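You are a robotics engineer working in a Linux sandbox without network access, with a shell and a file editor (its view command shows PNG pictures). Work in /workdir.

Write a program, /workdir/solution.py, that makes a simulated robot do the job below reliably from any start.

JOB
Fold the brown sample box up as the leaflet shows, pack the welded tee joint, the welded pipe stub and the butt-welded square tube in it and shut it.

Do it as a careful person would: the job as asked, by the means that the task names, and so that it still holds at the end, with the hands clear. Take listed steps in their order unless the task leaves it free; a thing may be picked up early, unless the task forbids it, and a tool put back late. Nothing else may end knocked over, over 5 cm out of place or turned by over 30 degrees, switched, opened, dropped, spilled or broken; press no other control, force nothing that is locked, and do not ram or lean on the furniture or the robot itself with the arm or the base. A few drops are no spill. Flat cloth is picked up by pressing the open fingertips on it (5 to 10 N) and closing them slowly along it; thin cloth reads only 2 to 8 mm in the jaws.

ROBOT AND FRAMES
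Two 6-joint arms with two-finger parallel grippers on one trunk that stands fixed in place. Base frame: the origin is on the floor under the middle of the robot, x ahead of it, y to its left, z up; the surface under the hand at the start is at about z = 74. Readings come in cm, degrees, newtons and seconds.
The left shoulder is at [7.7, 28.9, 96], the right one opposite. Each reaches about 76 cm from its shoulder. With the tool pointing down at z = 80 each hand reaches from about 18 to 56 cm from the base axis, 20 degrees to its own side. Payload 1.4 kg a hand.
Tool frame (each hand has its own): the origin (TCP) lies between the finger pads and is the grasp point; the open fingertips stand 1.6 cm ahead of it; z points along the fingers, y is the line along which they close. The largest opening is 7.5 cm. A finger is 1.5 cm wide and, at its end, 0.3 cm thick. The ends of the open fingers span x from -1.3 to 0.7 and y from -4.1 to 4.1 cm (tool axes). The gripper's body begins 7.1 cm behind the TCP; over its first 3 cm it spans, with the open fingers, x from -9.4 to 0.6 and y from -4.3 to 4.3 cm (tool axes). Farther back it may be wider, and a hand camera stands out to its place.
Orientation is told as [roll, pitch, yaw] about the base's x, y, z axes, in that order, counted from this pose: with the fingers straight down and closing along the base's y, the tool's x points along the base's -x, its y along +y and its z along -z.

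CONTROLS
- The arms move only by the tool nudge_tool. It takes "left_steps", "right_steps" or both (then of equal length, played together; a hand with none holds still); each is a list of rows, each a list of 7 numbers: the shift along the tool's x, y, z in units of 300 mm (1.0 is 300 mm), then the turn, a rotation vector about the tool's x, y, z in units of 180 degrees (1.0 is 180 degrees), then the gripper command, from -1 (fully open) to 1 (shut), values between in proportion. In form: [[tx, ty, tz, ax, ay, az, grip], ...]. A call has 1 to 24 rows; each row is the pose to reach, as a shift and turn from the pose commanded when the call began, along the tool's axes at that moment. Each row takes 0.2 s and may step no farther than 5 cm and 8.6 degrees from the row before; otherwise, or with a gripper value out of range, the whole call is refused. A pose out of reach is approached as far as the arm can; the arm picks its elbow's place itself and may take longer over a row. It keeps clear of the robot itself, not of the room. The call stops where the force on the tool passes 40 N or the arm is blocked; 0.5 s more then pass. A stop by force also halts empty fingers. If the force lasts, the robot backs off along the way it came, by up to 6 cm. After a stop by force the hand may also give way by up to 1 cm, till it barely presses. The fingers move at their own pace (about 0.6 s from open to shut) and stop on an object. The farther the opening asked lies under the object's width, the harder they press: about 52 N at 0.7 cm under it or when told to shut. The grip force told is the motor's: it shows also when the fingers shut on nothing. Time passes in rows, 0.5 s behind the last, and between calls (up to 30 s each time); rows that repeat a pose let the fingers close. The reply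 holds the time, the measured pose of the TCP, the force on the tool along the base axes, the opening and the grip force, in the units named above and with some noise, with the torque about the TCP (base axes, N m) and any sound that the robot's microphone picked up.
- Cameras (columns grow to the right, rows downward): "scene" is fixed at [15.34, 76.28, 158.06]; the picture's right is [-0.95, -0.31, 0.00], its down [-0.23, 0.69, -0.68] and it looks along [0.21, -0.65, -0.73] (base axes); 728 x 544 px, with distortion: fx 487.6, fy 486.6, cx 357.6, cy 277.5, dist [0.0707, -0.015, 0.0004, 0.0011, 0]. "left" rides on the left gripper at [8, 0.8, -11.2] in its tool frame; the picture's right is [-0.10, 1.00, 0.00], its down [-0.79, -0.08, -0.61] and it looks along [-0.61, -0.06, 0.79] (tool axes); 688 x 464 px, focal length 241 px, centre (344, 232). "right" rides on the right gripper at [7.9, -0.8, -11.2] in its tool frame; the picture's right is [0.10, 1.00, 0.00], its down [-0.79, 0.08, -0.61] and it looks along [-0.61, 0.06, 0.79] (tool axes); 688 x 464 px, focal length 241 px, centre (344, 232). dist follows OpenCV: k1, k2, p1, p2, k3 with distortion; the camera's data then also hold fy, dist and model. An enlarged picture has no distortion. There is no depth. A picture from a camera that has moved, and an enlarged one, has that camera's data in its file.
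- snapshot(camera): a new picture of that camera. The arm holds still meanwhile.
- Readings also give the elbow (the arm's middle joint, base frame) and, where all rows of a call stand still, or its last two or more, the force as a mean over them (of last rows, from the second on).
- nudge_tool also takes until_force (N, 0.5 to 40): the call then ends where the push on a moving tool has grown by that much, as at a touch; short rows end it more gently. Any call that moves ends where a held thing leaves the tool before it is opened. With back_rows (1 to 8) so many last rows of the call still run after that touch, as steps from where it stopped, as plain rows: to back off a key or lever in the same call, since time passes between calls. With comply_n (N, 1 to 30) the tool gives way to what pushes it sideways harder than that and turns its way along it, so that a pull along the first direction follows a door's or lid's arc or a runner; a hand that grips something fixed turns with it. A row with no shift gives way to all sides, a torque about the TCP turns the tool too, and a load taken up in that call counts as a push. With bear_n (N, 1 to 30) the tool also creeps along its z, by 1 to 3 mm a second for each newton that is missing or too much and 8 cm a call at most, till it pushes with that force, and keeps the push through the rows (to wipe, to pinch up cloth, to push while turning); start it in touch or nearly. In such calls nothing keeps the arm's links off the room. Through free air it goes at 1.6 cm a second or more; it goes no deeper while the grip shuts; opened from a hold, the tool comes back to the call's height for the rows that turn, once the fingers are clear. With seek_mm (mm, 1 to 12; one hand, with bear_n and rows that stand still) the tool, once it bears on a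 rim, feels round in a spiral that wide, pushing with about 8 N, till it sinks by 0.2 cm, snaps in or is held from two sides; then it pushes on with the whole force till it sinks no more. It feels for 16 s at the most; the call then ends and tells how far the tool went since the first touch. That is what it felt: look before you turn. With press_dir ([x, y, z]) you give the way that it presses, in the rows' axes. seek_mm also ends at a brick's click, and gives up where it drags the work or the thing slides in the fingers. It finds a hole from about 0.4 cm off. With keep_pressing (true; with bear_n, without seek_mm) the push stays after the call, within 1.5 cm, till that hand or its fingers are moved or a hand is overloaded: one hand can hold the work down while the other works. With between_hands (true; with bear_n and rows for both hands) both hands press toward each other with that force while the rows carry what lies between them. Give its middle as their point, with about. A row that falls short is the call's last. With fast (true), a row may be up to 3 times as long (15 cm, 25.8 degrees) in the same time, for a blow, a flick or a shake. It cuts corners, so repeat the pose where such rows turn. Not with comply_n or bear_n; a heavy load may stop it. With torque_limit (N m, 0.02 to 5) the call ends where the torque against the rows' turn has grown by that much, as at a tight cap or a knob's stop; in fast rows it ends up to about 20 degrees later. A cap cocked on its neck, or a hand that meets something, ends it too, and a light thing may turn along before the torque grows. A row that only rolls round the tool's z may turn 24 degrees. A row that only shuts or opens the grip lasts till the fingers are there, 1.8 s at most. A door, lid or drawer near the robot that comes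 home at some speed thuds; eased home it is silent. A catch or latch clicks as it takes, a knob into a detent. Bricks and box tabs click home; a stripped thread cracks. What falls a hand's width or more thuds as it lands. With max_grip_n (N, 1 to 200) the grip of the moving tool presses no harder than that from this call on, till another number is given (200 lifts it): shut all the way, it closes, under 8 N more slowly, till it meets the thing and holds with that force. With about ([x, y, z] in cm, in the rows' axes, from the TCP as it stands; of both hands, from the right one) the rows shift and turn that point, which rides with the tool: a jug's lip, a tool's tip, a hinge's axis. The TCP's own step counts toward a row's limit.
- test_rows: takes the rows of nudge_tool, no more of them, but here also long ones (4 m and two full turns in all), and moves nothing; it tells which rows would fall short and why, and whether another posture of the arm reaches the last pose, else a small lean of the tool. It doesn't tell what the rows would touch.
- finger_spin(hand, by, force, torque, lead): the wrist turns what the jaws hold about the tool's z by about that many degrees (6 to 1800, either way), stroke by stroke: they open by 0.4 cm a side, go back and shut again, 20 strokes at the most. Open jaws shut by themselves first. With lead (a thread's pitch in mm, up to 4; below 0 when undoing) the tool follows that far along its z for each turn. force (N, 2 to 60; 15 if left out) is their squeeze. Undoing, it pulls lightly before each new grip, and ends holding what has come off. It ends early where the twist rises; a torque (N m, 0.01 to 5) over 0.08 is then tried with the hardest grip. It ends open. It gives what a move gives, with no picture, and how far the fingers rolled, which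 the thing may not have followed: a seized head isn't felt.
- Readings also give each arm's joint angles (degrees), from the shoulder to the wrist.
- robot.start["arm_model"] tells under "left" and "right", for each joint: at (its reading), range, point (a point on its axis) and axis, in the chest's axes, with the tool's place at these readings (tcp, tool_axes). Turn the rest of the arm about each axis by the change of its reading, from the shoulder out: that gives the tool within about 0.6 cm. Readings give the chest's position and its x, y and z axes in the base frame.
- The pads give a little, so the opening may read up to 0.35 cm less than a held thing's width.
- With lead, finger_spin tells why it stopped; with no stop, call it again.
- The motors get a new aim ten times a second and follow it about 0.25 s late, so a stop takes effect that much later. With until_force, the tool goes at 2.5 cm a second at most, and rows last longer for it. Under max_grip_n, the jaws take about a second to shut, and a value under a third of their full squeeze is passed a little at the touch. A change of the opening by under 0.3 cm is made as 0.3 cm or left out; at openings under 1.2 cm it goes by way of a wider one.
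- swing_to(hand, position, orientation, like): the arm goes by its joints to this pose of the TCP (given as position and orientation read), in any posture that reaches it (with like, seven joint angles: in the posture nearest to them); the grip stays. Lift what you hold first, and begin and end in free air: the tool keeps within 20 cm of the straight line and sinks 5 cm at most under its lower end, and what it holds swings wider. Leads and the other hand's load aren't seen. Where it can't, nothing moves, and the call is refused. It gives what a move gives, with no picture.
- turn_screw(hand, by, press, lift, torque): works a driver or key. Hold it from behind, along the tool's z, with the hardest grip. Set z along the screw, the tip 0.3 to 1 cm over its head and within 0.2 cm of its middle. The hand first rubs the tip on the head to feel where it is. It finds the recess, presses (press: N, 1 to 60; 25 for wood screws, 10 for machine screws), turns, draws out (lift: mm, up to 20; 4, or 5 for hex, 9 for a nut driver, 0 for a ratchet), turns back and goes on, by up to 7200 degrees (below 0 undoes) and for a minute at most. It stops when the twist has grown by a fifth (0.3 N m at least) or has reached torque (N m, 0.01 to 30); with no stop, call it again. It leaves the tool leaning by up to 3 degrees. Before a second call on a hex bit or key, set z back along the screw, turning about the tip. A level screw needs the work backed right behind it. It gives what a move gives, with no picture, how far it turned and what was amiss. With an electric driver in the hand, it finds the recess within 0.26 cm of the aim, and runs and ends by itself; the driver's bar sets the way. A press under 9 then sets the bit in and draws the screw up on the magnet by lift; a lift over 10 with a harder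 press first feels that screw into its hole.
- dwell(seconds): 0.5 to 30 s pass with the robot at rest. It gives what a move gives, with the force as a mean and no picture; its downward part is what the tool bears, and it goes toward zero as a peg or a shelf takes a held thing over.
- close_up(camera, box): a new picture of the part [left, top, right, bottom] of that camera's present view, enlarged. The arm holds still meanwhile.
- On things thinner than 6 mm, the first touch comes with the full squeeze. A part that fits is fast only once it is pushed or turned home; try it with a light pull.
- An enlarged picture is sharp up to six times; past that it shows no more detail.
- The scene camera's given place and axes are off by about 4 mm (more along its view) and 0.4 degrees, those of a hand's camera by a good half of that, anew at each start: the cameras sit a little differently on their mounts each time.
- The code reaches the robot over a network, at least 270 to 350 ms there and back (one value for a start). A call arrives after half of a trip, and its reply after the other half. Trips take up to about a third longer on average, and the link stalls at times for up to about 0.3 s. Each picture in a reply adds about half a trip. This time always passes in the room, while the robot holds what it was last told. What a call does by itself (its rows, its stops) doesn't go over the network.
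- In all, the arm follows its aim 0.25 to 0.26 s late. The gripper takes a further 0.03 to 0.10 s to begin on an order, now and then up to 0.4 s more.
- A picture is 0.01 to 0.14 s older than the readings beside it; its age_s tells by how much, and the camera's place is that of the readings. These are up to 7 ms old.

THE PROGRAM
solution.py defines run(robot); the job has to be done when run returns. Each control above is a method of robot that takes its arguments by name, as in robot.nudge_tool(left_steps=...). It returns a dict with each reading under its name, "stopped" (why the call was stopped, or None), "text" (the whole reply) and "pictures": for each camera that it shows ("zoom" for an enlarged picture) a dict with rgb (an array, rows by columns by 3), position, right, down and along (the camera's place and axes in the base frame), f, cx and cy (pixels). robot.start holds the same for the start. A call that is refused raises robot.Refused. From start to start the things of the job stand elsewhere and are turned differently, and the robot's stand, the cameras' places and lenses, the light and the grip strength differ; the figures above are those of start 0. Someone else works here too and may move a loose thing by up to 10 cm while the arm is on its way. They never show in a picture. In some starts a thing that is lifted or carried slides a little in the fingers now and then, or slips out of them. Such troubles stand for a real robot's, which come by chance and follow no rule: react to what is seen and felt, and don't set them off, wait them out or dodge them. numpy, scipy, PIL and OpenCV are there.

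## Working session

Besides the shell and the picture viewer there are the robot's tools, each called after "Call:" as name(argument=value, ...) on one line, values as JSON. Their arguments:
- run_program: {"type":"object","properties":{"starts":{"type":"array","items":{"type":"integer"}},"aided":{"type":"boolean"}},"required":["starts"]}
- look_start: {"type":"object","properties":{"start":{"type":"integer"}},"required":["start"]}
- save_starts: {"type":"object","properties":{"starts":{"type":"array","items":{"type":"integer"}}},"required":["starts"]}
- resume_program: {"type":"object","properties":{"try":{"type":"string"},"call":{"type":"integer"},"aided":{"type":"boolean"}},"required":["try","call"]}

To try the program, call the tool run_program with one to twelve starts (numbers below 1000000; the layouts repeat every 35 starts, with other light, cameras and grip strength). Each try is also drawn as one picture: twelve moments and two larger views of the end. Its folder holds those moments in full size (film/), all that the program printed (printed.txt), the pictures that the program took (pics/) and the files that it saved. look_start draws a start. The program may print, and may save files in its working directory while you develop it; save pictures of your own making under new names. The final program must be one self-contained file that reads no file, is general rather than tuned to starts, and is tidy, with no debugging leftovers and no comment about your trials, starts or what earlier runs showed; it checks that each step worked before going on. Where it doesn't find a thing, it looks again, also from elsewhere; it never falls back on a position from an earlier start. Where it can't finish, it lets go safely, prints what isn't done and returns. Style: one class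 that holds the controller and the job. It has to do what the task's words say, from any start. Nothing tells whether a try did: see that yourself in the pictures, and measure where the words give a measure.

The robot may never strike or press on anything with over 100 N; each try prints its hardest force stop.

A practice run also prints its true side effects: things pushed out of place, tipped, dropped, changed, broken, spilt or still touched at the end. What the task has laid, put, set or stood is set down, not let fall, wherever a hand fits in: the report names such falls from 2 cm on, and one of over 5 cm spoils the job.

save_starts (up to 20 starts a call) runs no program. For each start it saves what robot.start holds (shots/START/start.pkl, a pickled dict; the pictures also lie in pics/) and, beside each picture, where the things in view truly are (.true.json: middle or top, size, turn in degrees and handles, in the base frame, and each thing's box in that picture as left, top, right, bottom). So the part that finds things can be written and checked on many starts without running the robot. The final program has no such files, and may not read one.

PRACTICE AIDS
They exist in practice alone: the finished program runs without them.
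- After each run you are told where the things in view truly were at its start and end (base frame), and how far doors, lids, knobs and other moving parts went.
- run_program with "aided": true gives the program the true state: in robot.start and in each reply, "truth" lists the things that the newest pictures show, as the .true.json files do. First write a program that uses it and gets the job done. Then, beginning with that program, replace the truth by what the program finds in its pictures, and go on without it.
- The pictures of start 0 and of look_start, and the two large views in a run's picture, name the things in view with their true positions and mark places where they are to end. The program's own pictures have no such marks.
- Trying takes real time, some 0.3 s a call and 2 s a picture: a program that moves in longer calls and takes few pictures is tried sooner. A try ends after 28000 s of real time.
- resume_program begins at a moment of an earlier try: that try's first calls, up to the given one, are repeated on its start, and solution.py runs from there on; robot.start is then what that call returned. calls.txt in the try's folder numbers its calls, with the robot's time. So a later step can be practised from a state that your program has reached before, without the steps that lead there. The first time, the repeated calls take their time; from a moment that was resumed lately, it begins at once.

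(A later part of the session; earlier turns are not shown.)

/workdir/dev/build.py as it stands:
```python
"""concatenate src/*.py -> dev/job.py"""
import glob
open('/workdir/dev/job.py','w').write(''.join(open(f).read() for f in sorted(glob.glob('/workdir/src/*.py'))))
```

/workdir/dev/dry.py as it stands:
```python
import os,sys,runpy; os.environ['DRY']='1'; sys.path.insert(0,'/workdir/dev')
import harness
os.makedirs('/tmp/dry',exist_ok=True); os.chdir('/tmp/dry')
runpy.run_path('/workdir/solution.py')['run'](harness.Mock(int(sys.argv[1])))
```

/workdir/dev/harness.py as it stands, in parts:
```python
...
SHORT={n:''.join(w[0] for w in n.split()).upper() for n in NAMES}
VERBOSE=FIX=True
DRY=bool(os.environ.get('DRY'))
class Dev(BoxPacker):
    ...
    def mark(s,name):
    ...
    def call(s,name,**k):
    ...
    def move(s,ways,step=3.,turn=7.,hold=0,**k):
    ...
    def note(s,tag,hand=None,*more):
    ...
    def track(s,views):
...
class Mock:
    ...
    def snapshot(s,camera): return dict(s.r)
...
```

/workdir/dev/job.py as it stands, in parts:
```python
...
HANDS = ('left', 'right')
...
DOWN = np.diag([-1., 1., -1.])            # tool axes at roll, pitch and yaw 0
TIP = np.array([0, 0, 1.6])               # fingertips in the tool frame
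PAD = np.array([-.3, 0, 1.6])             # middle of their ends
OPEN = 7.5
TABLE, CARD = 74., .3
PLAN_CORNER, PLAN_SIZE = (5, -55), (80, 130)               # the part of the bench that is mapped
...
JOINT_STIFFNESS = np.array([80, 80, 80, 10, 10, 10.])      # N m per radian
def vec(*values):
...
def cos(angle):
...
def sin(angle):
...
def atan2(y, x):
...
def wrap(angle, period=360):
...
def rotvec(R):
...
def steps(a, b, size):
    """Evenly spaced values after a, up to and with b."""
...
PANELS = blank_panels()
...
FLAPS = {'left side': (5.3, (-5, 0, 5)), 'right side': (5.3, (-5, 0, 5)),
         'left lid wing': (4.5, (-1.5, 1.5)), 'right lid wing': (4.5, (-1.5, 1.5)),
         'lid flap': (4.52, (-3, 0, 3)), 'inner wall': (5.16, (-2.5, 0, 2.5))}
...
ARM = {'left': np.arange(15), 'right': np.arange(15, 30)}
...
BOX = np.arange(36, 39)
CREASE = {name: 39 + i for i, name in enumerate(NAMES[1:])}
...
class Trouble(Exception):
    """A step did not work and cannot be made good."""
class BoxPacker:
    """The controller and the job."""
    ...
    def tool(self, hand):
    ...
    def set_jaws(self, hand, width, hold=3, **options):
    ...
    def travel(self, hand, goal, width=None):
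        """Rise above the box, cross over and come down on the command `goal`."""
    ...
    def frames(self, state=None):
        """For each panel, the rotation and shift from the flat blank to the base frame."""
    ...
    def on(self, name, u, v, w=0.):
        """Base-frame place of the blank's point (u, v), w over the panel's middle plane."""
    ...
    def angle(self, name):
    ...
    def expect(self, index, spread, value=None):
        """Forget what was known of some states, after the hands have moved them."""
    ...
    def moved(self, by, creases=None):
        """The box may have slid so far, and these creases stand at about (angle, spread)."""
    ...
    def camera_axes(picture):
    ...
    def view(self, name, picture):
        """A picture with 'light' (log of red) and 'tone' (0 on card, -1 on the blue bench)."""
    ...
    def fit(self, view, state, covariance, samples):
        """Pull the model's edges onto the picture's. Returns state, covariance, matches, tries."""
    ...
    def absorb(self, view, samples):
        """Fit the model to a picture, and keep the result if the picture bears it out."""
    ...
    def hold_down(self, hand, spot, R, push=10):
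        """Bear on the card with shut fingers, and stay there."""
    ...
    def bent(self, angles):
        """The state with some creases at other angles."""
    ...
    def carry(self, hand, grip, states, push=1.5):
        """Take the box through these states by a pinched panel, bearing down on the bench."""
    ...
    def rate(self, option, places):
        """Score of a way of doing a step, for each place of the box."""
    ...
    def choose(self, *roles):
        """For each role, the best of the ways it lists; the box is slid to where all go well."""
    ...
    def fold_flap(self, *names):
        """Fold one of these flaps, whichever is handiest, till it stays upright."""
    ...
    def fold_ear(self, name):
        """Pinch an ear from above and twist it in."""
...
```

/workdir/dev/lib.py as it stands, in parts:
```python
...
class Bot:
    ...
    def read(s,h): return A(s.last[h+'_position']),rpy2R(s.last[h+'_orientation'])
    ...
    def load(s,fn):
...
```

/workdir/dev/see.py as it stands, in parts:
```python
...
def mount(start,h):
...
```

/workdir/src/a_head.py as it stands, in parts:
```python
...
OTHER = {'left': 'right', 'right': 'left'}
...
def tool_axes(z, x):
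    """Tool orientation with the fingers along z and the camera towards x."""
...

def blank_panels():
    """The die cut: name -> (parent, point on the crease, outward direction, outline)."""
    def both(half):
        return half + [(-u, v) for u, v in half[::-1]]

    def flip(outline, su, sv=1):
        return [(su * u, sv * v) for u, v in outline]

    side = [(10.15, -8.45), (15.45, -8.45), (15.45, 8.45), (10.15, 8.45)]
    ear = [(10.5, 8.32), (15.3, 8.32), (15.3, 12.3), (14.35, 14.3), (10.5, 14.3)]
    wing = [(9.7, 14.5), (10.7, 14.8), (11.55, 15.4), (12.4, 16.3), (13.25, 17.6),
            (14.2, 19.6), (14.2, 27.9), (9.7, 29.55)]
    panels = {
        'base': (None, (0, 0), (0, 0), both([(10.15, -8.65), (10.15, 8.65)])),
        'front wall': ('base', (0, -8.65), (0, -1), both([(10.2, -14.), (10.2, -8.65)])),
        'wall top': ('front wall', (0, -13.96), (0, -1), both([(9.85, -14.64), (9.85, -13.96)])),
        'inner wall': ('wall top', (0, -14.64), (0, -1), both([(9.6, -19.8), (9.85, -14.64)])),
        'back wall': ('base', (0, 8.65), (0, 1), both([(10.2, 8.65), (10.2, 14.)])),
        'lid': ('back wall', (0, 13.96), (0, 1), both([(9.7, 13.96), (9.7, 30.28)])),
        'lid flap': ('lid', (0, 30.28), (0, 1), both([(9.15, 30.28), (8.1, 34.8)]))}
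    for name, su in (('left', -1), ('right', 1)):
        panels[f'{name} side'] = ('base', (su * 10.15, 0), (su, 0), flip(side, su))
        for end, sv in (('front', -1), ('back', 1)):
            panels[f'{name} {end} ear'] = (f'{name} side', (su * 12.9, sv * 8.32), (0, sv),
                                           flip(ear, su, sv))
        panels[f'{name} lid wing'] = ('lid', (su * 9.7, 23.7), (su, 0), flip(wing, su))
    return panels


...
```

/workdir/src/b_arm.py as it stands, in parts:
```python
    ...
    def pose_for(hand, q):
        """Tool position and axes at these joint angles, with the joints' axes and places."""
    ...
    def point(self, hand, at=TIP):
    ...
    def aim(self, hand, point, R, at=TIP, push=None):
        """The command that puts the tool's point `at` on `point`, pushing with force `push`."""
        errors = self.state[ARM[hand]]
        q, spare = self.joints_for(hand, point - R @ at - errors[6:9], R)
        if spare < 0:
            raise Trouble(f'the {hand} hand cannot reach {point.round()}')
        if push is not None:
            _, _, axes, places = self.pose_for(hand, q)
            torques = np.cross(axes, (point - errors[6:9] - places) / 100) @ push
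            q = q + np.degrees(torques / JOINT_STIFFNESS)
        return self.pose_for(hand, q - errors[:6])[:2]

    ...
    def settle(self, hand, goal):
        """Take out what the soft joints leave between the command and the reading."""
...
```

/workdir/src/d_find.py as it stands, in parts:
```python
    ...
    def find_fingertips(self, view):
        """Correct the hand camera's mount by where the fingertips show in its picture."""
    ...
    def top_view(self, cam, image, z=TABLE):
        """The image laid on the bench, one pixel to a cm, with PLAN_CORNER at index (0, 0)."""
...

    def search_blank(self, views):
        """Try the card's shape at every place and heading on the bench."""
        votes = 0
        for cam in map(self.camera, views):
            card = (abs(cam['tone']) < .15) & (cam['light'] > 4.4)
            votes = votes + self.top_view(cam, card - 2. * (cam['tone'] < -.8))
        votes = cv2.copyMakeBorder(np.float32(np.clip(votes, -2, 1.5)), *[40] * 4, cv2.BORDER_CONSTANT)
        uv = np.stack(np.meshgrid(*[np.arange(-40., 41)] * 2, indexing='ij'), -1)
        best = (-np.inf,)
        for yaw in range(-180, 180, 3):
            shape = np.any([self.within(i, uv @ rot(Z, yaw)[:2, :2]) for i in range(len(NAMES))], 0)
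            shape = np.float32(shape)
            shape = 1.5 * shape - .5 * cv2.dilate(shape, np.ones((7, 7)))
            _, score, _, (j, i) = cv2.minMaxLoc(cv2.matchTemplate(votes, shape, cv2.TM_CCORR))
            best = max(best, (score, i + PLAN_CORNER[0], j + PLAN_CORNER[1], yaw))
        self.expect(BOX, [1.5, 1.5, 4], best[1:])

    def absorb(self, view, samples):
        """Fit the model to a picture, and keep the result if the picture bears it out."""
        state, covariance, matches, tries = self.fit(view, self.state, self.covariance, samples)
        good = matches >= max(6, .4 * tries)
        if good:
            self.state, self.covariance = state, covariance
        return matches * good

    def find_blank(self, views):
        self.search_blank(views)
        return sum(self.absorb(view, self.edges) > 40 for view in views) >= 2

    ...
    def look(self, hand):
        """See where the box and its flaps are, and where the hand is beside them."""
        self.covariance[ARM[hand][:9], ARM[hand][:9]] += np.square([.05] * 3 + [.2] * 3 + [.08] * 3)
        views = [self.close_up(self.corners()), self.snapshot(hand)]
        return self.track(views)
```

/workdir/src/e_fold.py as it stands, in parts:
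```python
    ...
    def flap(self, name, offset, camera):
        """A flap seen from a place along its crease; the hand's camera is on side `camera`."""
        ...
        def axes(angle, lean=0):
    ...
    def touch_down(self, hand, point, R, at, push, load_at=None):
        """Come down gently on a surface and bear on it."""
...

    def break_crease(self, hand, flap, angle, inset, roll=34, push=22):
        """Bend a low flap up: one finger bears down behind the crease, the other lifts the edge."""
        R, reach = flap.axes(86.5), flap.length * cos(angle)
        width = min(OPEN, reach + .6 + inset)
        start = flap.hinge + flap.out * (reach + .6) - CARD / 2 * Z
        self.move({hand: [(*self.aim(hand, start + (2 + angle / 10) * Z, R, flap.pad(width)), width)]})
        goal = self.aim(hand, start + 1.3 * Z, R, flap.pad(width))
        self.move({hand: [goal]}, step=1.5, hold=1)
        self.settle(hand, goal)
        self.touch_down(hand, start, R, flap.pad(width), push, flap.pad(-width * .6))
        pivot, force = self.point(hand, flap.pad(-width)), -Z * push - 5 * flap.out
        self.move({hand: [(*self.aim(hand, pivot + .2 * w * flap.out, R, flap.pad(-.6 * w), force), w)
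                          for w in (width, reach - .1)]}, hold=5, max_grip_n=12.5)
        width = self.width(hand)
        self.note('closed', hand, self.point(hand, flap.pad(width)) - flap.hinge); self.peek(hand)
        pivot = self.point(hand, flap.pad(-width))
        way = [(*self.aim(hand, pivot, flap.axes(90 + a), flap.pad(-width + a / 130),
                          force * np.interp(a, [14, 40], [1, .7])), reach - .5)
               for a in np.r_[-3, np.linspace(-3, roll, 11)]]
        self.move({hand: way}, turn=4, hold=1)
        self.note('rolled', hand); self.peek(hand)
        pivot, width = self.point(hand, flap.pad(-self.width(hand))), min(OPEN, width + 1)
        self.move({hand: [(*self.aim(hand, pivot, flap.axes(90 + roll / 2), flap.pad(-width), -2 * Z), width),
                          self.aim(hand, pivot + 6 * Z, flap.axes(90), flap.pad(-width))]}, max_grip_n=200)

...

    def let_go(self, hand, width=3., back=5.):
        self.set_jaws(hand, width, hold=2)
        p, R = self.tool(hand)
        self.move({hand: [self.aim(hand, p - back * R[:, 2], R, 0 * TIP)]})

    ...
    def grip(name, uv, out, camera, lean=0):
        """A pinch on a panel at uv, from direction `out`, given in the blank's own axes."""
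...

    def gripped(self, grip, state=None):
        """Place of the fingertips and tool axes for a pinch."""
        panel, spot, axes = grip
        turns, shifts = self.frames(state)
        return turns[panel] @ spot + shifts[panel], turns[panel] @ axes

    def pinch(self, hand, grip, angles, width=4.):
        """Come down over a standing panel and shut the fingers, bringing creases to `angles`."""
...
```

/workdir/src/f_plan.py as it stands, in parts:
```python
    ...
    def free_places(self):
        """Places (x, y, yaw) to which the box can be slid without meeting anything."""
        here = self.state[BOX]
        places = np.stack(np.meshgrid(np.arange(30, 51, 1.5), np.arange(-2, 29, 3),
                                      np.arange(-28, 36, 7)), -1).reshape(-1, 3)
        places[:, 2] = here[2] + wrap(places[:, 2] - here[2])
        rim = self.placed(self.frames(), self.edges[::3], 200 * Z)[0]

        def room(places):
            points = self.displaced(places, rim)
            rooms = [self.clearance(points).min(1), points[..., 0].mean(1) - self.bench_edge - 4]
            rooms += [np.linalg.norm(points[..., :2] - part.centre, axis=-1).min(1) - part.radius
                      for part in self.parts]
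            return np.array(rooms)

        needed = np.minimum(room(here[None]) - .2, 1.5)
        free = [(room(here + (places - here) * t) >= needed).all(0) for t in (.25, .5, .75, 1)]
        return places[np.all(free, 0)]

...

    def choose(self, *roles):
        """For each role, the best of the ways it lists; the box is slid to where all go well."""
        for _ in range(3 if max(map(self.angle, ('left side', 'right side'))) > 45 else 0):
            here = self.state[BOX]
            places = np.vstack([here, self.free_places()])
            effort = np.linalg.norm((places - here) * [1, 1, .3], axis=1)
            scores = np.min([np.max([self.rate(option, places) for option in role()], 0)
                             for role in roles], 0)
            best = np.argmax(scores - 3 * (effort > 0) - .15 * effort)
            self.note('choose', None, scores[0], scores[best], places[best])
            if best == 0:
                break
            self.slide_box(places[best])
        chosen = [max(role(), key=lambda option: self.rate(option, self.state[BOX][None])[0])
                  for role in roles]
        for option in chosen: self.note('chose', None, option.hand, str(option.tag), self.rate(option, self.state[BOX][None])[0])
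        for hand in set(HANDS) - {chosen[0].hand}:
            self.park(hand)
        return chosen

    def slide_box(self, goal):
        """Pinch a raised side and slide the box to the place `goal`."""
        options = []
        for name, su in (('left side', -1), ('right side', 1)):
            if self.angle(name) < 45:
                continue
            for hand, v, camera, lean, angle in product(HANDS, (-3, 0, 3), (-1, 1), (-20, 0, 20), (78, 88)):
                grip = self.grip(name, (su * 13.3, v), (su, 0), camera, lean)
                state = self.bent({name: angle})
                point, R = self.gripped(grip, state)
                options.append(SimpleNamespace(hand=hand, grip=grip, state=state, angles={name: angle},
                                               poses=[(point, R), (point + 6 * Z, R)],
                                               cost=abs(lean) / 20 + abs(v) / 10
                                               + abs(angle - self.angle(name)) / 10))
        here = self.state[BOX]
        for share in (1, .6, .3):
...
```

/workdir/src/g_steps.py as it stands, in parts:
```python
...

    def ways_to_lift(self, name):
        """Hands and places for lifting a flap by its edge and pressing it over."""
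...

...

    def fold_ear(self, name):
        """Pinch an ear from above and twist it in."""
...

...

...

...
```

```bash
cd /workdir; python3 - <<'E'
s=open('src/e_fold.py').read()
a=s.index("    def break_crease("); b=s.index("    def let_go(")
s=s[:a]+'''    def straddle(self, hand, flap, angle, inset, push):
        """Bear on the card `inset` behind a crease, with the other finger beyond the flap's edge."""
        outside = flap.length * cos(angle) + .65
        width, R = min(OPEN, outside + inset), flap.axes(87)
        start = flap.hinge + outside * flap.out - CARD / 2 * Z
        above = self.aim(hand, start + (1.5 + flap.length * sin(angle)) * Z, R, flap.pad(width))
        near = self.aim(hand, start + 1.3 * Z, R, flap.pad(width))
        self.move({hand: [(*above, width), above, near]}, step=1.5, hold=1)
        self.settle(hand, near)
        self.touch_down(hand, start, R, flap.pad(width), push, flap.pad(-width * .6))
        return width, self.point(hand, flap.pad(-width))

    def break_crease(self, hand, flap, angle, inset, roll=34, push=22):
        """Bend a low flap up: one finger bears down behind the crease, the other lifts the edge."""
        width, pivot = self.straddle(hand, flap, angle, inset, push)
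        reach, force = flap.length * cos(angle), -Z * push - 5 * flap.out
        self.move({hand: [(*self.aim(hand, pivot + .2 * w * flap.out, flap.axes(87), flap.pad(-.6 * w), force), w)
                          for w in (width, reach - .1)]}, hold=5, max_grip_n=12.5)
        width = self.width(hand)
        self.note('closed', hand)
        pivot = self.point(hand, flap.pad(-width))
        way = [(*self.aim(hand, pivot, flap.axes(90 + a), flap.pad(-width + a / 130),
                          force * np.interp(a, [14, 40], [1, .7])), reach - .5)
               for a in np.linspace(-3, roll, 11)]
        way.append(self.aim(hand, pivot, flap.axes(90 + roll), flap.pad(-width), force / 2))
        self.move({hand: way}, turn=4)
        self.note('rolled', hand)
        pivot, width = self.point(hand, flap.pad(-self.width(hand))), min(OPEN, width + 1)
        self.move({hand: [(*self.aim(hand, pivot, flap.axes(90 + roll / 2), flap.pad(-width), -2 * Z), width),
                          self.aim(hand, pivot + 6 * Z, flap.axes(90), flap.pad(-width))]}, max_grip_n=200)

    def grab(self, hand, flap, angle, push=18):
        """Shut the jaws on a half-raised flap, which stands it up. Returns how deep it is held."""
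        width, pivot = self.straddle(hand, flap, angle, .6, push)
        R, along, across = flap.axes(87), flap.way(87), flap.way(-3)

        def edge(a):
            return flap.hinge + flap.length * flap.way(a) + CARD / 2 * flap.way(a - 90)

        lap = edge(angle)[2] - TABLE
        contact = min(CARD + lap * np.tan(np.radians(87 - angle)), flap.length)
        flex = pivot - (edge(angle) - lap * along + across * (.65 - width))
        way = [(*self.command[hand], width)]
        for w in np.r_[steps(width - .65, contact, .4), steps(contact, .6, .3), 0]:
            a = max(angle, 87 - atan2(max(w - CARD, 0), lap))
            share = np.interp(a, [30, 65], [1, .3])
            pad = edge(a) - lap * along - across * w + share * flex
            way.append((*self.aim(hand, pad, R, flap.pad(-w), -Z * push * share), w))
        self.move({hand: way}, hold=3, max_grip_n=200)
        self.note('grabbed', hand, lap)
        return lap

    def swing(self, hand, flap, lap, angles):
        """Turn a flap that is held `lap` deep about its crease."""
        self.move({hand: [self.aim(hand, flap.hinge + (flap.length - lap) * flap.way(a),
                                   flap.axes(a), flap.pad(0), -3 * Z) for a in angles]}, turn=5, hold=1)

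    def press_over(self, hand, flap, angle, goal, roll=30, push=20):
        """Over-fold a raised flap: one finger holds the card down, the other closes over the flap."""
        width, pivot = self.straddle(hand, flap, angle, flap.length + .4, push)
        shut = (width - flap.length * cos(angle) - .65) * sin(goal) / sin(goal - roll) + .1
        way = [(-3, width)] + [(a, width - a / roll) for a in steps(0, roll, 4)]
        way += [(roll, w) for w in steps(width - 1, shut, .4)] + [(roll, shut)] * 3
        way = [(*self.aim(hand, pivot, flap.axes(90 + a), flap.pad(-w + a / 130),
                          -push * Z - flap.out * np.interp(w, [shut, 3, 5], [2, 4, 1])), w) for a, w in way]
        self.move({hand: way}, turn=4, max_grip_n=25)
        self.note('over', hand)
        self.move({hand: [(*self.aim(hand, pivot + rise * Z, flap.axes(90 + a), flap.pad(-w), -force * Z), w)
                          for a, w, rise, force in ((roll, width - 1.5, 0, push * .6), (0, width - 1, 0, 2),
                                                    (0, width - 1, flap.length + 2, 0))]},
                  step=1.5, max_grip_n=200)

'''+s[b:]
open('src/e_fold.py','w').write(s)
s=open('src/b_arm.py').read()
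s=s.replace('''            q = q + np.degrees(torques / JOINT_STIFFNESS)
''','''            lead = np.degrees(torques / JOINT_STIFFNESS)
            offset = np.linalg.norm(self.pose_for(hand, q + lead)[0] - self.pose_for(hand, q)[0])
            q = q + lead * min(1, 11 / max(offset, 1))
''')
open('src/b_arm.py','w').write(s)
s=open('src/f_plan.py').read()
s=s.replace("(-20, 0, 20), (78, 88)):","(-20, 0, 20), (88,)):").replace("""
                                               + abs(angle - self.angle(name)) / 10))""","))")
open('src/f_plan.py','w').write(s)
E
sed -i 's/^VERBOSE=FIX=True/VERBOSE,FIX=False,True/' dev/harness.py
cat > solution.py <<'E'
import sys; sys.path.insert(0,'/workdir/dev')
from harness import *
def run(robot):
    b=Dev(robot,('048_start27','s1')); b.peeking=False
    b.fold_flap('right side'); b.mark('s2')
    if min(b.angle('left side'),b.angle('right side'))<75: return
    for n in ('left back ear','left front ear','right back ear','right front ear'):
        b.fold_ear(n)
        if b.angle(n)<60: return
    b.mark('ears')
E
python3 dev/dry.py 27
```

```text
[43] choose  -0.88 8.99 [37.5 19.   7. ]
[53] choose  8.99 8.99 [37.5 19.   7. ]
[53] chose  left ('right side', 0, -1) 8.99
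MARK s2 call 101 t 87.2
[101] choose  8.71 8.71 [37.5 19.   7. ]
[101] chose  left (-1, 87) 8.71
[114] choose  9.0 9.0 [37.5 19.   7. ]
[114] chose  left (1, 87) 9.0
[126] choose  9.0 9.0 [37.5 19.   7. ]
[126] chose  left (-1, 87) 9.0
[138] choose  -2.31 8.82 [37.5 25.  -7. ]
[148] choose  8.82 8.82 [37.5 25.  -7. ]
[148] chose  left (1, 87) 8.82
MARK ears call 161 t 87.2
```

Call:
resume_program(try="048_start27", call=43, aided=true)

```text
start 27: the program ran to its end; ended at 227 s after 65 calls; force stops 0; side effects: none; picture: runs/049_start27/film.png
truly, at the start (base frame, cm): brown sample box middle [42.6, 14.8, 74.1], turned 8.0 degrees; welded tee joint middle [27.0, -19.1, 75.3], turned 24.0 degrees; brown sample box inside top [42.5, 15.0, 74.3], turned 8.0 degrees; welded pipe stub middle [38.2, -19.8, 75.3], turned 172.0 degrees; butt-welded square tube middle [48.7, -13.4, 75.2], turned 116.0 degrees; brown sample box inner wall middle [44.8, -2.3, 74.1], turned to -0.0 degrees (shut 90.0, open 0.0); brown sample box left front ear middle [31.4, 2.0, 74.1], turned to -0.0 degrees (shut 90.0, open 0.0); brown sample box wall top middle [44.4, 0.7, 74.1], turned to -0.0 degrees (shut 90.0, open 0.0); brown sample box left side middle [29.9, 13.2, 74.1], turned to 0.0 degrees (shut 90.0, open 0.0); brown sample box front wall middle [44.1, 3.6, 74.1], turned to -0.0 degrees (shut 90.0, open 0.0); brown sample box left back ear middle [28.4, 24.3, 74.1], turned to 0.0 degrees (shut 90.0, open 0.0); brown sample box back wall middle [41.1, 26.1, 74.1], turned to -0.0 degrees (shut 90.0, open 0.0); brown sample box right front ear middle [56.7, 5.4, 74.1], turned to -0.0 degrees (shut 90.0, open 0.0); brown sample box left lid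 wing middle [27.9, 35.6, 74.1], turned to 0.0 degrees (shut 90.0, open 0.0); brown sample box right side middle [55.3, 16.5, 74.1], turned to 0.0 degrees (shut 90.0, open 0.0); brown sample box lid middle [39.6, 36.8, 74.1], turned to 0.0 degrees (shut 90.0, open 0.0)
truly, at the end (base frame, cm): brown sample box middle [27.2, 20.3, 74.1], turned -7.0 degrees; welded tee joint middle [27.0, -19.1, 75.3], turned 24.0 degrees; brown sample box inside top [27.2, 20.5, 74.3], turned -7.0 degrees; welded pipe stub middle [38.2, -19.8, 75.3], turned 172.0 degrees; butt-welded square tube middle [48.7, -13.4, 75.2], turned 116.0 degrees; brown sample box right side middle [39.7, 18.9, 75.1], turned to 21.7 degrees (shut 90.0, open 0.0); brown sample box right back ear middle [41.0, 30.1, 75.1], turned to 0.3 degrees (shut 90.0, open 0.0); brown sample box right front ear middle [38.4, 7.7, 75.1], turned to 0.2 degrees (shut 90.0, open 0.0); brown sample box back wall middle [28.5, 31.6, 74.1], turned to 0.0 degrees (shut 90.0, open 0.0); brown sample box front wall middle [25.9, 9.1, 74.2], turned to 0.3 degrees (shut 90.0, open 0.0); brown sample box wall top middle [25.5, 6.1, 74.2], turned to -0.2 degrees (shut 90.0, open 0.0); brown sample box left side middle [16.7, 21.5, 76.8], turned to 81.3 degrees (shut 90.0, open 0.0); brown sample box inner wall middle [25.2, 3.2, 74.2], turned to -0.1 degrees (shut 90.0, open 0.0); brown sample box right lid wing middle [41.4, 41.3, 74.2], turned to 0.4 degrees (shut 90.0, open 0.0); brown sample box left back ear middle [17.8, 32.7, 76.8], turned to -2.2 degrees (shut 90.0, open 0.0); brown sample box left front ear middle [15.3, 10.4, 76.8], turned to -2.3 degrees (shut 90.0, open 0.0)
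truly, parts that move: brown sample box inner wall turns from 90 (shut) to 0 (open) degrees: -0 at the start, -0.1 to -0 on the way, -0.1 at the end; brown sample box left front ear turns from 90 (shut) to 0 (open) degrees: -0 at the start, -16.8 to -0 on the way, -2.3 at the end; brown sample box wall top turns from 90 (shut) to 0 (open) degrees: -0 at the start, -0.2 to -0 on the way, -0.2 at the end; brown sample box left side turns from 90 (shut) to 0 (open) degrees: 0 at the start, 0 to 143 on the way, 81.3 at the end; brown sample box front wall turns from 90 (shut) to 0 (open) degrees: -0 at the start, -0 to 0.5 on the way, 0.3 at the end; brown sample box left back ear turns from 90 (shut) to 0 (open) degrees: 0 at the start, -16.7 to 0.1 on the way, -2.2 at the end; brown sample box back wall turns from 90 (shut) to 0 (open) degrees: -0 at the start, -0 to 0.2 on the way, 0 at the end; brown sample box right front ear turns from 90 (shut) to 0 (open) degrees: -0 at the start, -1.3 to 0.2 on the way, 0.2 at the end
[43] choose  -0.88 8.99 [37.5 19.   7. ]
[48] pinched w0.21 g52 F[-2  1  0] T: LS=87 LFE=-2 LBE=-2 |43.6,15.1,8
[53] choose  8.84 8.84 [37.97 19.    6.71]
[53] chose  left ('right side', 0, -1) 8.84
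[61] closed w6.31 g14 F[ 5  1 21] T: LS=83 LFE=-2 LBE=-2 |38.5,18.7,7
[62] rolled w4.77 g0 F[ 3 -1 10] T: LS=83 LFE=-2 LBE=-2 RS=3 |38.5,18.7,7
[65] broken  T: LS=83 LFE=-2 LBE=-2 RS=3 |38.4,18.6,7
[70] closed w6.33 g15 F[ 5  1 21] T: LS=83 LFE=-2 LBE=-2 RS=2 |38.5,18.6,7
[71] rolled w4.81 g0 F[ 5 -1  9] T: LS=82 LFE=-2 LBE=-2 RS=17 |37.7,18.6,6
[74] broken  T: LS=82 LFE=-2 LBE=-2 RS=17 |37.6,18.6,6
[79] grabbed w0.34 g15 F[ 4 -1  6] 1.62 T: LS=82 LFE=-2 LBE=-2 RS=82 |37.8,18.6,6
[83] open  T: LS=82 LFE=-2 LBE=-2 RS=58 |37.7,18.5,6
STOPPED 88 stopped in row 24 (left hand): the arm was blocked (hand on something 
[88] over w1.12 g1 F[2 0 1] T: LS=82 LFE=-2 LBE=-2 RS=111 |36.8,18.5,6
[91] folded  T: LS=82 LFE=-2 LBE=-2 RS=69 |36.0,18.5,6
STOPPED 96 stopped in row 24 (left hand): the arm was blocked (hand on something 
[96] over w1.44 g1 F[2 0 0] T: LS=82 LFE=-2 LBE=-2 RS=107 |32.2,18.6,2
[99] look [0, 0] [ 4.9 -0.2  4.6] RS+20 BAD
[99] folded  T: LS=82 LFE=-2 LBE=-2 RS=74 |31.3,18.7,1
[105] over w1.43 g0 F[ 5  2 16] T: LS=81 LFE=-2 LBE=-2 RS=22 |27.5,20.3,-6
[108] look [0, 0] [ 4.1 -1.6  8. ] RS+75 BAD
[108] folded  T: LS=81 LFE=-2 LBE=-2 RS=22 |27.2,20.3,-7
MARK s2 call 108 t 225.4
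```

```bash
cd /workdir; cat > /tmp/t.py <<'E'
import os,sys; os.environ['DRY']='1'; sys.path.insert(0,'/workdir/dev')
from harness import *
d='runs/048_start27/'
for pk,pic,name,off,cam,ang in(('004','014','left side',5,1,0),('004','016','left side',5,1,16),('056','081','right side',0,-1,0)):
    V,D=pickle.load(open(d+f'view_{pk}.pkl','rb')); b=BoxPacker.__new__(BoxPacker); b.__dict__.update(D)
    b.reply=dict(b.reply)
    b.track([b.view(v['name'],v) for v in V])
    j=json.load(open(d+f'pics/{pic}_left.json')); j={k:np.array(v) if isinstance(v,list) else v for k,v in j.items()}; j['rgb']=cv2.imread(d+f'pics/{pic}_left.png')[...,::-1]
    R=b.camera_axes(j)@b.mount['left'][1].T; R=Rotation.from_matrix(R).as_matrix(); p=j['position']-R@b.mount['left'][0]
    b.reply['left_position']=p; b.reply['left_orientation']=Rotation.from_matrix(R@DOWN).as_euler('xyz',degrees=True); b.reply['left_gripper_width']=6
    v=b.view('left',j); p0,R0=b.tool('left'); f=b.flap(name,off,cam)
    b.covariance[ARM['left'][3:9],ARM['left'][3:9]]+=np.square([2,2,2,.5,.5,.5]); b.expect(CREASE[name],3,ang)
    for _ in range(2): m=b.absorb(v,b.edges); b.covariance[ARM['left'][3:9],ARM['left'][3:9]]+=np.square([1,1,1,.3,.3,.3])
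    p1,R1=b.tool('left'); B=np.array([f.out,f.back,Z])
    print(pic,m,'tip flex(out,back,z)',B@(p1+R1@TIP-p0-R0@TIP),'rot',B@rotvec(R1@R0.T),'true angle',atan2(-R1[2,2],-R1[:,2]@f.out).round(1),'est',atan2(-R0[2,2],-R0[:,2]@f.out).round(1),'tip',B@(p1+R1@PAD-f.hinge))
E
python3 /tmp/t.py
```

```text
014 123 tip flex(out,back,z) [-0.09  0.08  0.12] rot [-0.21 -0.25 -0.11] true angle 87.8 est 88.0 tip [2.07 0.03 0.17]
016 60 tip flex(out,back,z) [0.38 0.16 0.31] rot [-0.59  0.49 -0.01] true angle 123.9 est 123.4 tip [ 1.76 -0.01  1.9 ]
081 77 tip flex(out,back,z) [ 0.71 -0.14  0.23] rot [-0.23 -1.07 -0.05] true angle 87.6 est 86.6 tip [ 2.21 -0.01  0.02]
```

```bash
cd /workdir
python3 - <<'E'
s=open('src/d_find.py').read()
a=s.index("    def search_blank("); b=s.index("    def absorb(")
s=s[:a]+'''    def silhouette(self, cam, yaw):
        """The bench that the box would hide from a camera, as a plan centred on the box."""
        state, eye, shape = self.state.copy(), cam['eye'], np.zeros((81, 81), np.uint8)
        state[BOX[2]] = yaw
        for (corners, _, _), R, t in zip(self.borders, *self.frames(state)):
            ring = corners @ R[:, :2].T + t
            ring = eye + (ring - eye) * (eye[2] - TABLE) / np.maximum(eye[2] - ring[:, 2:], 4)
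            cv2.fillPoly(shape, [np.int32(16 * (ring[:, 1::-1] - state[BOX][1::-1] + 40))], 1, shift=4)
        return np.float32(1.5 * shape - .5 * cv2.dilate(shape, np.ones((7, 7))))

    def search(self, views, turn):
        """Try the box's shape at every place on the bench, turned by up to `turn` either way."""
        cams, votes = [self.camera(view) for view in views], []
        for cam in cams:
            card = (abs(cam['tone']) < .15) & (cam['light'] > 4.4)
            plan = self.top_view(cam, (card - 2. * (cam['tone'] < -.8)) * cam['clear'])
            votes.append(cv2.copyMakeBorder(np.float32(plan), *[40] * 4, cv2.BORDER_CONSTANT))
        best = (-np.inf,)
        for yaw in self.state[BOX[2]] + np.arange(-turn, turn, 3):
            scores = sum(cv2.matchTemplate(plan, self.silhouette(cam, yaw), cv2.TM_CCORR)
                         for cam, plan in zip(cams, votes))
            _, score, _, (j, i) = cv2.minMaxLoc(scores)
            best = max(best, (score, i + PLAN_CORNER[0], j + PLAN_CORNER[1], yaw))
        self.expect(BOX, [1.5, 1.5, 4], best[1:])

'''+s[b:]
s=s.replace("self.search_blank(views)","self.search(views, 180)").replace("good = matches >= max(6, .4 * tries)","good = matches >= max(6, .5 * tries)")
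s=s.replace("""        return self.track(views)
""","""        before = self.state.copy(), self.covariance.copy()
        if sum(self.track(views)) < 50:
            self.state, self.covariance = before
            views = [self.snapshot('scene'), views[1]]
            self.search(views, 45)
            if sum(self.track(views)) < 50:
                raise Trouble('the box is not seen')
""")
open('src/d_find.py','w').write(s)
s=open('src/e_fold.py').read()
s=s.replace("width, R = min(OPEN, outside + inset), flap.axes(87)","width, R = min(OPEN, outside + inset), flap.axes(86)")
s=s.replace("pivot + .2 * w * flap.out, flap.axes(87)","pivot + .2 * w * flap.out, flap.axes(86)")
s=s.replace("for a in np.linspace(-3, roll, 11)]","for a in np.linspace(-4, roll, 8)]").replace("""force / 2))
        self.move({hand: way}, turn=4)""","""force / 2))
        self.move({hand: way}, turn=8)""")
open('src/e_fold.py','w').write(s)
s=open('src/g_steps.py').read()
a=s.index("    def ways_to_lift("); b=s.index("    def fold_ear(")
s=s[:a]+'''    def ways_to_lift(self, name, tops):
        """Hands and places for lifting a flap by its edge and turning it to one of `tops`."""
        for hand, offset, camera, top in product(HANDS, FLAPS[name][1], (-1, 1), tops):
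            flap = self.flap(name, offset, camera)
            poses = [(flap.hinge + out * flap.out + up * Z, flap.axes(angle)) for out, up, angle in
                     ((2.5, 0, 86), (2.5, 8, 90), (2, 2, 124), (-2, 0, 86), (-2, 8, 90))]
            poses.append((flap.hinge + (flap.length - 1.5) * flap.way(top), flap.axes(top)))
            yield SimpleNamespace(hand=hand, name=name, place=(name, offset, camera), top=top, poses=poses,
                                  cost=abs(offset) / 10 + (max(tops) - top) / 15, tag=(name, offset, camera, top))

    def take_flap(self, hand, place):
        """Get a flap between the pads. Returns how deep it is held, or 0 if it was missed."""
        name, offset, camera = place
        flap = self.flap(*place)
        if self.angle(name) > 48:
            self.pinch(hand, self.edge_grip(place, 1.7), {name: 87})
            return 1.7 * self.holds_card(hand)
        self.travel(hand, self.aim(hand, flap.hinge + 2 * flap.out + 7 * Z, flap.axes(90)), OPEN)
        self.look(hand)
        for _ in range(4):
            if self.slope(place) >= 11.5:
                break
            self.break_crease(hand, self.flap(*place), self.slope(place), .35 if name == 'inner wall' else 1.2)
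            self.moved(.6, {name: (self.angle(name) + 11, 8)})
            self.look(hand)
            self.note('broken')
        return self.grab(hand, self.flap(*place), self.slope(place)) * self.holds_card(hand)

    def fold_flap(self, names, tops, upright):
        """Fold the handiest of these flaps over far enough that it stays at `upright` degrees."""
        for _ in range(5):
            way, = self.choose(lambda: (way for name in names for way in self.ways_to_lift(name, tops)))
            hand, name, names = way.hand, way.name, [way.name]
            lap = self.take_flap(hand, way.place)
            top = way.top if lap < 3 else min(way.top, 125)
            if lap:
                self.swing(hand, self.flap(*way.place), lap, steps(87, top, 8))
                self.call('dwell', seconds=10); self.note('top', hand)
                self.swing(hand, self.flap(*way.place), lap, steps(top, 85, 8))
            self.let_go(hand, 6, 5)
            self.moved(1, {name: (.6 * (top - 12) if lap else 15, 30)})
            self.look(hand); self.note('swung')
            for _ in range(3 if way.top == min(tops) else 0):
                if not 48 < self.angle(name) < upright:
                    break
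                self.press_over(hand, self.flap(*way.place), self.angle(name), 170)
                self.moved(.7, {name: (self.angle(name) + 12, 20)})
                self.look(hand); self.note('pressed')
            if self.angle(name) >= upright:
                return name
            raise Trouble('dev')
        raise Trouble(f'the {name} does not stay up')

'''+s[b:]
open('src/g_steps.py','w').write(s)
s=open('src/e_fold.py').read()
s=s.replace('''    def gripped(self''','''    def edge_grip(self, place, lap):
        """The pinch on a flap's edge, `lap` deep."""
        name, offset, camera = place
        _, crease, out, _ = PANELS[name]
        spot = vec(*crease) + (FLAPS[name][0] - lap) * vec(*out) + offset * camera * vec(out[1], -out[0])
        return self.grip(name, spot, out, camera)

    def slope(self, place):
        """How steeply a flap's edge stands over its crease."""
        flap = self.flap(*place)
        rise = self.gripped(self.edge_grip(place, 0))[0] - flap.hinge
        return atan2(rise[2], np.sign(rise @ flap.out) * np.linalg.norm(rise[:2]))

    def holds_card(self, hand):
        return .12 < self.width(hand) < .9

    def gripped(self''')
open('src/e_fold.py','w').write(s)
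E
cat > /tmp/t.py <<'E'
import os,sys; os.environ['DRY']='1'; sys.path.insert(0,'/workdir/dev')
from harness import *
for n in range(35):
    r=Mock(n); b=BoxPacker(r); V=[b.view(c,r.start['pictures'][c]) for c in ('scene','left','right')]
    for v in V[1:]: b.find_fingertips(v)
    b.search(V,180); s0=b.state[BOX].copy(); m=[]
    for v in V: st,cv,a,c=b.fit(v,b.state,b.covariance,b.edges); m.append(f'{a}/{c}'); b.absorb(v,b.edges)
    t=[x for x in r.start['truth'] if x['name']=='brown sample box'][0]; d=b.state[BOX]-np.r_[t['centre'][:2],t['yaw']]; d[2]=wrap(d[2])
    ways=[w for nm in('left side','right side') for w in b.ways_to_lift(nm,(120,140))]
    b.leaflet=(90,0,0); b.bench_end=-50; w=max(ways,key=lambda w:b.rate(w,b.state[BOX][None])[0])
    print(n,b.state[BOX].round(0),d.round(1),*m,w.hand,w.tag,b.rate(w,b.state[BOX][None]).round(0))
E
python3 /tmp/t.py
```

```text
0 [44. 13. 19.] [-0.5  0.5 -0.2] 338/365 313/328 229/246 left ('left side', 5, 1, 120) [7.]
1 [35. -0.  8.] [ 0.4  0.1 -0.1] 243/334 263/308 241/255 left ('right side', 5, -1, 140) [8.]
2 [ 37.  23. -20.] [ 0.1 -0.3 -0.3] 348/367 254/279 213/229 left ('right side', 0, -1, 140) [9.]
3 [46. 26.  4.] [0.6 0.1 0.6] 335/345 307/322 244/267 left ('left side', 0, -1, 120) [7.]
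4 [ 40.   6. -15.] [ 0.4  0.1 -0.9] 275/306 304/333 222/233 left ('left side', -5, -1, 120) [4.]
5 [48.  9. 30.] [ 0.1 -0.4  0. ] 290/355 295/325 217/245 left ('left side', 5, 1, 120) [6.]
6 [48. 17. -1.] [ 0.2  0.1 -0.4] 295/367 239/307 205/257 left ('left side', -5, -1, 120) [4.]
7 [ 41.  24. -13.] [-0.5 -0.4 -0.7] 339/367 277/311 255/282 left ('right side', 0, -1, 140) [9.]
8 [48. 25.  0.] [-0.7  0.3  0.3] 321/341 289/310 197/227 left ('left side', 0, -1, 120) [4.]
9 [ 35.  10. -14.] [-0.3  0.4  0.4] 357/367 299/313 286/311 left ('right side', 0, -1, 140) [9.]
10 [52. 28. 23.] [0.5 0.4 0.3] 336/367 261/292 146/160 left ('left side', 5, 1, 120) [5.]
11 [ 31.  24. -26.] [ 0.7 -0.5  0. ] 303/367 233/240 85/86 left ('right side', -5, 1, 140) [8.]
12 [ 41.  13. -10.] [-0.2  0.1 -0.4] 360/367 288/307 265/285 left ('right side', 0, 1, 140) [9.]
13 [53.  4. 29.] [ 0.9  0.3 -0. ] 323/367 253/300 224/246 left ('left side', 5, 1, 120) [-19.]
14 [49. 21.  2.] [-0.4  0.7  0.4] 357/367 285/303 281/307 left ('left side', -5, -1, 120) [3.]
15 [ 40.   6. -11.] [ 0.1 -0.4 -0.4] 286/329 276/315 295/326 left ('left side', 0, 1, 120) [7.]
16 [47.  8. 27.] [-0.9 -0.  -0.4] 342/367 245/284 231/252 left ('left side', 5, 1, 120) [7.]
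17 [39. 23. 23.] [-0.2  0.1 -0.1] 334/367 237/251 220/234 left ('right side', 0, -1, 140) [9.]
18 [53. 20. 18.] [-0.   0.1  0.2] 322/367 271/321 231/261 left ('left side', -5, -1, 120) [-3.]
19 [ 42.  10. -15.] [-0.3  0.3 -0. ] 359/367 282/307 211/221 left ('left side', 0, -1, 120) [7.]
20 [47. 25. -4.] [0.  0.2 0.6] 360/367 294/309 229/254 left ('left side', 0, -1, 120) [7.]
21 [49. 22. 28.] [ 0.4 -0.2  0.2] 270/359 258/293 197/254 left ('left side', 5, 1, 120) [6.]
22 [49. 21.  6.] [-0.2  0.5  0.1] 361/367 303/330 203/240 left ('left side', -5, -1, 120) [7.]
23 [52. 19. 21.] [0.3 0.2 0.2] 348/367 318/335 215/254 left ('left side', 5, 1, 120) [0.]
24 [40. 26. 36.] [0.3 0.  0.4] 284/351 255/268 119/124 left ('right side', 0, -1, 140) [9.]
25 [32. 18. -2.] [-0.4  0.2 -0.5] 289/367 229/238 219/233 left ('right side', 0, -1, 140) [9.]
26 [35. 22. -4.] [-0.3 -0.4 -0.2] 319/367 262/282 239/253 left ('right side', 0, -1, 140) [9.]
27 [42. 15.  7.] [-0.4  0.4 -0.6] 363/367 329/353 243/259 left ('right side', -5, 1, 140) [8.]
28 [ 46.  21. -14.] [-0.3 -0.2  0.1] 317/364 264/304 263/316 left ('left side', 0, 1, 120) [8.]
29 [42.  4. 26.] [ 0.5 -0.3  0.6] 294/361 283/309 243/276 left ('right side', 5, -1, 140) [7.]
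30 [ 48.  17. -13.] [-0.1 -0.1  0.3] 335/342 295/307 283/319 left ('left side', 0, -1, 120) [-0.]
31 [ 48.  17. -16.] [0.1 0.6 0.5] 355/367 293/314 213/220 left ('left side', 0, -1, 120) [-3.]
32 [  47.   20. -173.] [-0.5  0.2 -0.1] 241/268 279/313 282/318 left ('right side', 0, 1, 120) [7.]
33 [ 42.  16. -27.] [-0.8  0.7 -0.5] 333/357 308/327 265/299 left ('left side', 0, 1, 120) [7.]
34 [38. 11. 25.] [ 0.5  0.1 -0.1] 304/367 262/275 265/285 left ('right side', 0, -1, 140) [9.]
```

```bash
cd /workdir; cat >> src/g_steps.py <<'E'

    def rolled(self, wall, curl):
        """The state with the front wall at `wall` and the inner wall turned by `curl` from it."""
        top = np.interp(curl, [130, 180], [5, 90])
        return self.bent({'front wall': wall, 'wall top': top, 'inner wall': curl - top})

    def front_hand(self):
        return 'right' if cos(self.state[BOX[2]]) > 0 else 'left'

    def ways_to_hold(self):
        """Ways for the other hand to hold the base down while the front is worked on."""
        base = self.frames()[0][0]
        for camera, lean, tilt in product((-1, 1), (-15, 0, 15), (20, 30)):
            R = tool_axes(base @ vec(sin(lean), -sin(tilt), -1), camera * base @ X)
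            spot = (2 * camera, 2.5)
            p = self.on('base', *spot)
            yield SimpleNamespace(hand=OTHER[self.front_hand()], spot=spot, R=R, poses=[(p, R), (p + 8 * Z, R)],
                                  cost=abs(lean) / 10 + (30 - tilt) / 10, tag=(camera, lean, tilt))

    def raise_front(self):
        """Curl the inner wall, then lift the front wall by it while the other hand holds the base."""
        lift = ((0, 87), (45, 55), (90, 20), (55, 45))

        def ways():
            for offset, camera in product(FLAPS['inner wall'][1], (-1, 1)):
                place = ('inner wall', offset, camera)
                flap, grip = self.flap(*place), self.edge_grip(place, 1.3)
                poses = [(flap.hinge + 2.5 * flap.out + up * Z, flap.axes(a)) for up, a in ((0, 86), (8, 90), (2, 124))]
                poses += [self.gripped(grip, self.rolled(*angles)) for angles in ((0, 130), *lift)]
                yield SimpleNamespace(hand=self.front_hand(), place=place, poses=poses,
                                      cost=abs(offset + 2.5) / 2, tag=place)

        way, holder, _ = self.choose(ways, self.ways_to_hold, self.ways_to_roll)
        hand = way.hand
        lap = self.take_flap(hand, way.place)
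        if not lap:
            raise Trouble('dev')
        grip = self.edge_grip(way.place, lap)
        self.carry(hand, grip, [self.rolled(*a) for a in through((0, 87), (0, 130), (0, 87))], 3); self.note('curled', hand)
        self.hold_down(holder.hand, self.on('base', *holder.spot, CARD / 2), holder.R, 16)
        self.carry(hand, grip, [self.rolled(*a) for a in through(*lift[:3])], 0); self.note('up', hand)
        self.carry(hand, grip, [self.rolled(*a) for a in through(*lift[2:])], 0)
        self.let_go(hand, 4, 4)
        self.moved(.7, {'front wall': (47, 20), 'inner wall': (60, 20), 'wall top': (3, 3)})
        self.look(hand); self.note('raised')

    def roll_path(self, offset, camera, wall, curl):
        """Rows (place of the inner fingertip, tool axes, its pad, opening, push) that roll the front in."""
        flap, path = self.flap('front wall', offset, camera), []
        panel, spot, _ = self.edge_grip(('inner wall', offset, camera), 2.1)
        for wall, curl, gap, press in [(wall, curl - 25, 3.5, 0)] + through(
                (wall, curl - 25, 3.5, 0), (wall, curl + 5, 3.5, 2), (92, 88, 3, 5), (92, 115, 1, 7),
                (92, 135, 0, 7), (92, 180, 0, 5)):
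            turns, shifts = self.frames(self.rolled(wall, curl))
            tip, normal = turns[panel] @ (spot - CARD / 2 * Z) + shifts[panel], turns[panel][:, 2]
            width = np.clip((flap.hinge - tip) @ flap.out + CARD / 2 + gap, .9, OPEN) if curl > 80 else 6.5
            push = press * (normal if gap > .5 else normal[2] * Z - .3 * Z)
            path.append((tip, flap.axes(90), flap.pad(-width), width, push))
        return path

    def ways_to_roll(self):
        for offset, camera in product((-2.5, 0, 2.5), (-1, 1)):
            path = self.roll_path(offset, camera, 45, 60)
            poses = [(p + R @ (PAD - at), R) for p, R, at, _, _ in path[::5]]
            yield SimpleNamespace(hand=self.front_hand(), place=(offset, camera), cost=abs(offset + 2.5) / 2,
                                  poses=poses + [(p + 6 * Z, R) for p, R in poses[::2]], tag=(offset, camera))

    def roll_front(self):
        way = self.best(self.ways_to_roll)
        hand, curl = way.hand, self.angle('wall top') + self.angle('inner wall')
        path = [(*self.aim(hand, p, R, at, push), width) for p, R, at, width, push
                in self.roll_path(*way.place, self.angle('front wall'), curl)]
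        self.travel(hand, path[0][:2], path[0][2])
        for part in np.array_split(np.arange(1, len(path)), 6):
            self.move({hand: [path[i] for i in part]}, hold=1); self.note('roll', hand)
        self.set_jaws(hand, 0); self.note('squeezed', hand)
        self.let_go(hand, 3.5, 6); self.note('done')
E
python3 - <<'E'
s=open('/workdir/src/a_head.py').read()
s=s.replace('''def blank_panels():''','''def through(*corners, size=8):
    """Tuples that lead from corner to corner, with no value changing by more than `size`."""
    corners = np.array(corners, float)
    return [a + (b - a) * t for a, b in zip(corners, corners[1:])
            for t in steps(0, 1, size / max(size, abs(b - a).max()))]


def blank_panels():''')
open('/workdir/src/a_head.py','w').write(s)
s=open('/workdir/src/f_plan.py').read()
s=s.replace('''    def choose(self''','''    def best(self, role):
        return max(role(), key=lambda option: self.rate(option, self.state[BOX][None])[0])

    def choose(self''').replace('''[max(role(), key=lambda option: self.rate(option, self.state[BOX][None])[0])
                  for role in roles]''','''[self.best(role) for role in roles]''')
s=s.replace("wrap(places[:, 2] - here[2])","wrap(places[:, 2] - here[2], 180)")
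open('/workdir/src/f_plan.py','w').write(s)
E
cat > solution.py <<'E'
import sys; sys.path.insert(0,'/workdir/dev')
from harness import *
def run(robot):
    b=Dev(robot,('048_start27','s1')); b.peeking=False
    b.fold_flap(['right side'],(120,140),75); b.mark('s2')
    for n in ('left back ear','left front ear','right back ear','right front ear'):
        b.fold_ear(n)
        if b.angle(n)<60: return
    b.mark('ears')
    b.raise_front(); b.mark('raised')
    if b.angle('front wall')<30: return
    b.roll_front(); b.mark('front')
E
python3 dev/dry.py 27
```

```text
[43] choose  -0.88 8.99 [37.5 19.   7. ]
[53] choose  8.99 8.99 [37.5 19.   7. ]
[53] chose  left ('right side', 0, -1, 140) 8.99
MARK s2 call 86 t 87.2
[86] choose  8.71 8.71 [37.5 19.   7. ]
[86] chose  left (-1, 87) 8.71
[99] choose  9.0 9.0 [37.5 19.   7. ]
[99] chose  left (1, 87) 9.0
[111] choose  9.0 9.0 [37.5 19.   7. ]
[111] chose  left (-1, 87) 9.0
[123] choose  -2.31 8.82 [37.5 25.  -7. ]
[133] choose  8.82 8.82 [37.5 25.  -7. ]
[133] chose  left (1, 87) 8.82
MARK ears call 146 t 87.2
[146] choose  -100.57 5.98 [30.  7. 35.]
[156] choose  5.98 5.98 [30.  7. 35.]
[156] chose  right ('inner wall', 2.5, 1) 5.98
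[156] chose  left (1, 0, 30) 8.34
[156] chose  right (0, 1) 6.95
WARN call 189 gap 13.8 joint 18 plat 0.9
MARK raised call 195 t 87.2
MARK front call 205 t 87.2
```

```bash
cd /workdir; python3 - <<'E'
s=open('/workdir/src/g_steps.py').read()
a=s.index("    def raise_front("); b=s.index("    def roll_path(")
s=s[:a]+'''    def raise_front(self):
        """Lift the front wall by the curled inner wall while the other hand holds the base."""
        lift = ((0, 87), (45, 50), (90, 10), (55, 35))

        def ways():
            for offset, camera, lean in product(FLAPS['inner wall'][1], (-1, 1), (-15, 0, 15)):
                grip = self.edge_grip(('inner wall', offset, camera), 1.7, lean)
                poses = [self.gripped(grip, self.rolled(*angles)) for angles in lift]
                yield SimpleNamespace(hand=self.front_hand(), grip=grip, cost=abs(offset) / 5 + abs(lean) / 15,
                                      poses=poses + [(p + 6 * Z, R) for p, R in poses[::3]], tag=(offset, camera, lean))

        way, holder, _ = self.choose(ways, self.ways_to_hold, self.ways_to_roll)
        hand, grip = way.hand, way.grip
        self.pinch(hand, grip, {'inner wall': 87 - self.angle('wall top')})
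        if not self.holds_card(hand):
            raise Trouble('dev')
        self.hold_down(holder.hand, self.on('base', *holder.spot, CARD / 2), holder.R, 16)
        self.carry(hand, grip, [self.rolled(*a) for a in through(*lift[:3])], 0); self.note('up', hand)
        self.carry(hand, grip, [self.rolled(*a) for a in through(*lift[2:])], 0)
        self.let_go(hand, 4, 4)
        self.moved(.7, {'front wall': (47, 20), 'inner wall': (60, 20), 'wall top': (3, 3)})
        self.look(hand); self.note('raised')

'''+s[b:]
s=s.replace("""            yield SimpleNamespace(hand=self.front_hand(), place=(offset, camera), cost=abs(offset + 2.5) / 2,""","""            yield SimpleNamespace(hand=self.front_hand(), place=(offset, camera), cost=abs(offset) / 5,""")
open('/workdir/src/g_steps.py','w').write(s)
s=open('/workdir/src/e_fold.py').read()
s=s.replace("def edge_grip(self, place, lap):","def edge_grip(self, place, lap, lean=0):").replace("return self.grip(name, spot, out, camera)","return self.grip(name, spot, out, camera, lean)")
open('/workdir/src/e_fold.py','w').write(s)
s=open('/workdir/solution.py').read()
s=s.replace("    b.raise_front()","    b.fold_flap(['inner wall'],(125,),50); b.mark('curled')\n    b.raise_front()")
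open('/workdir/solution.py','w').write(s)
E
python3 dev/dry.py 27 | tail -14
```

```text
[123] choose  -2.31 8.82 [37.5 25.  -7. ]
[133] choose  8.82 8.82 [37.5 25.  -7. ]
[133] chose  left (1, 87) 8.82
MARK ears call 146 t 87.2
[146] choose  9.0 9.0 [37.5 25.  -7. ]
[146] chose  left ('inner wall', 0, 1, 125) 9.0
MARK curled call 179 t 87.2
[179] choose  -32.68 7.89 [34.5 13.   0. ]
[189] choose  7.89 7.89 [34.5 13.   0. ]
[189] chose  right (0, 1, 15) 7.9
[189] chose  left (-1, 0, 30) 9.0
[189] chose  right (2.5, 1) 7.89
MARK raised call 204 t 87.2
MARK front call 214 t 87.2
```

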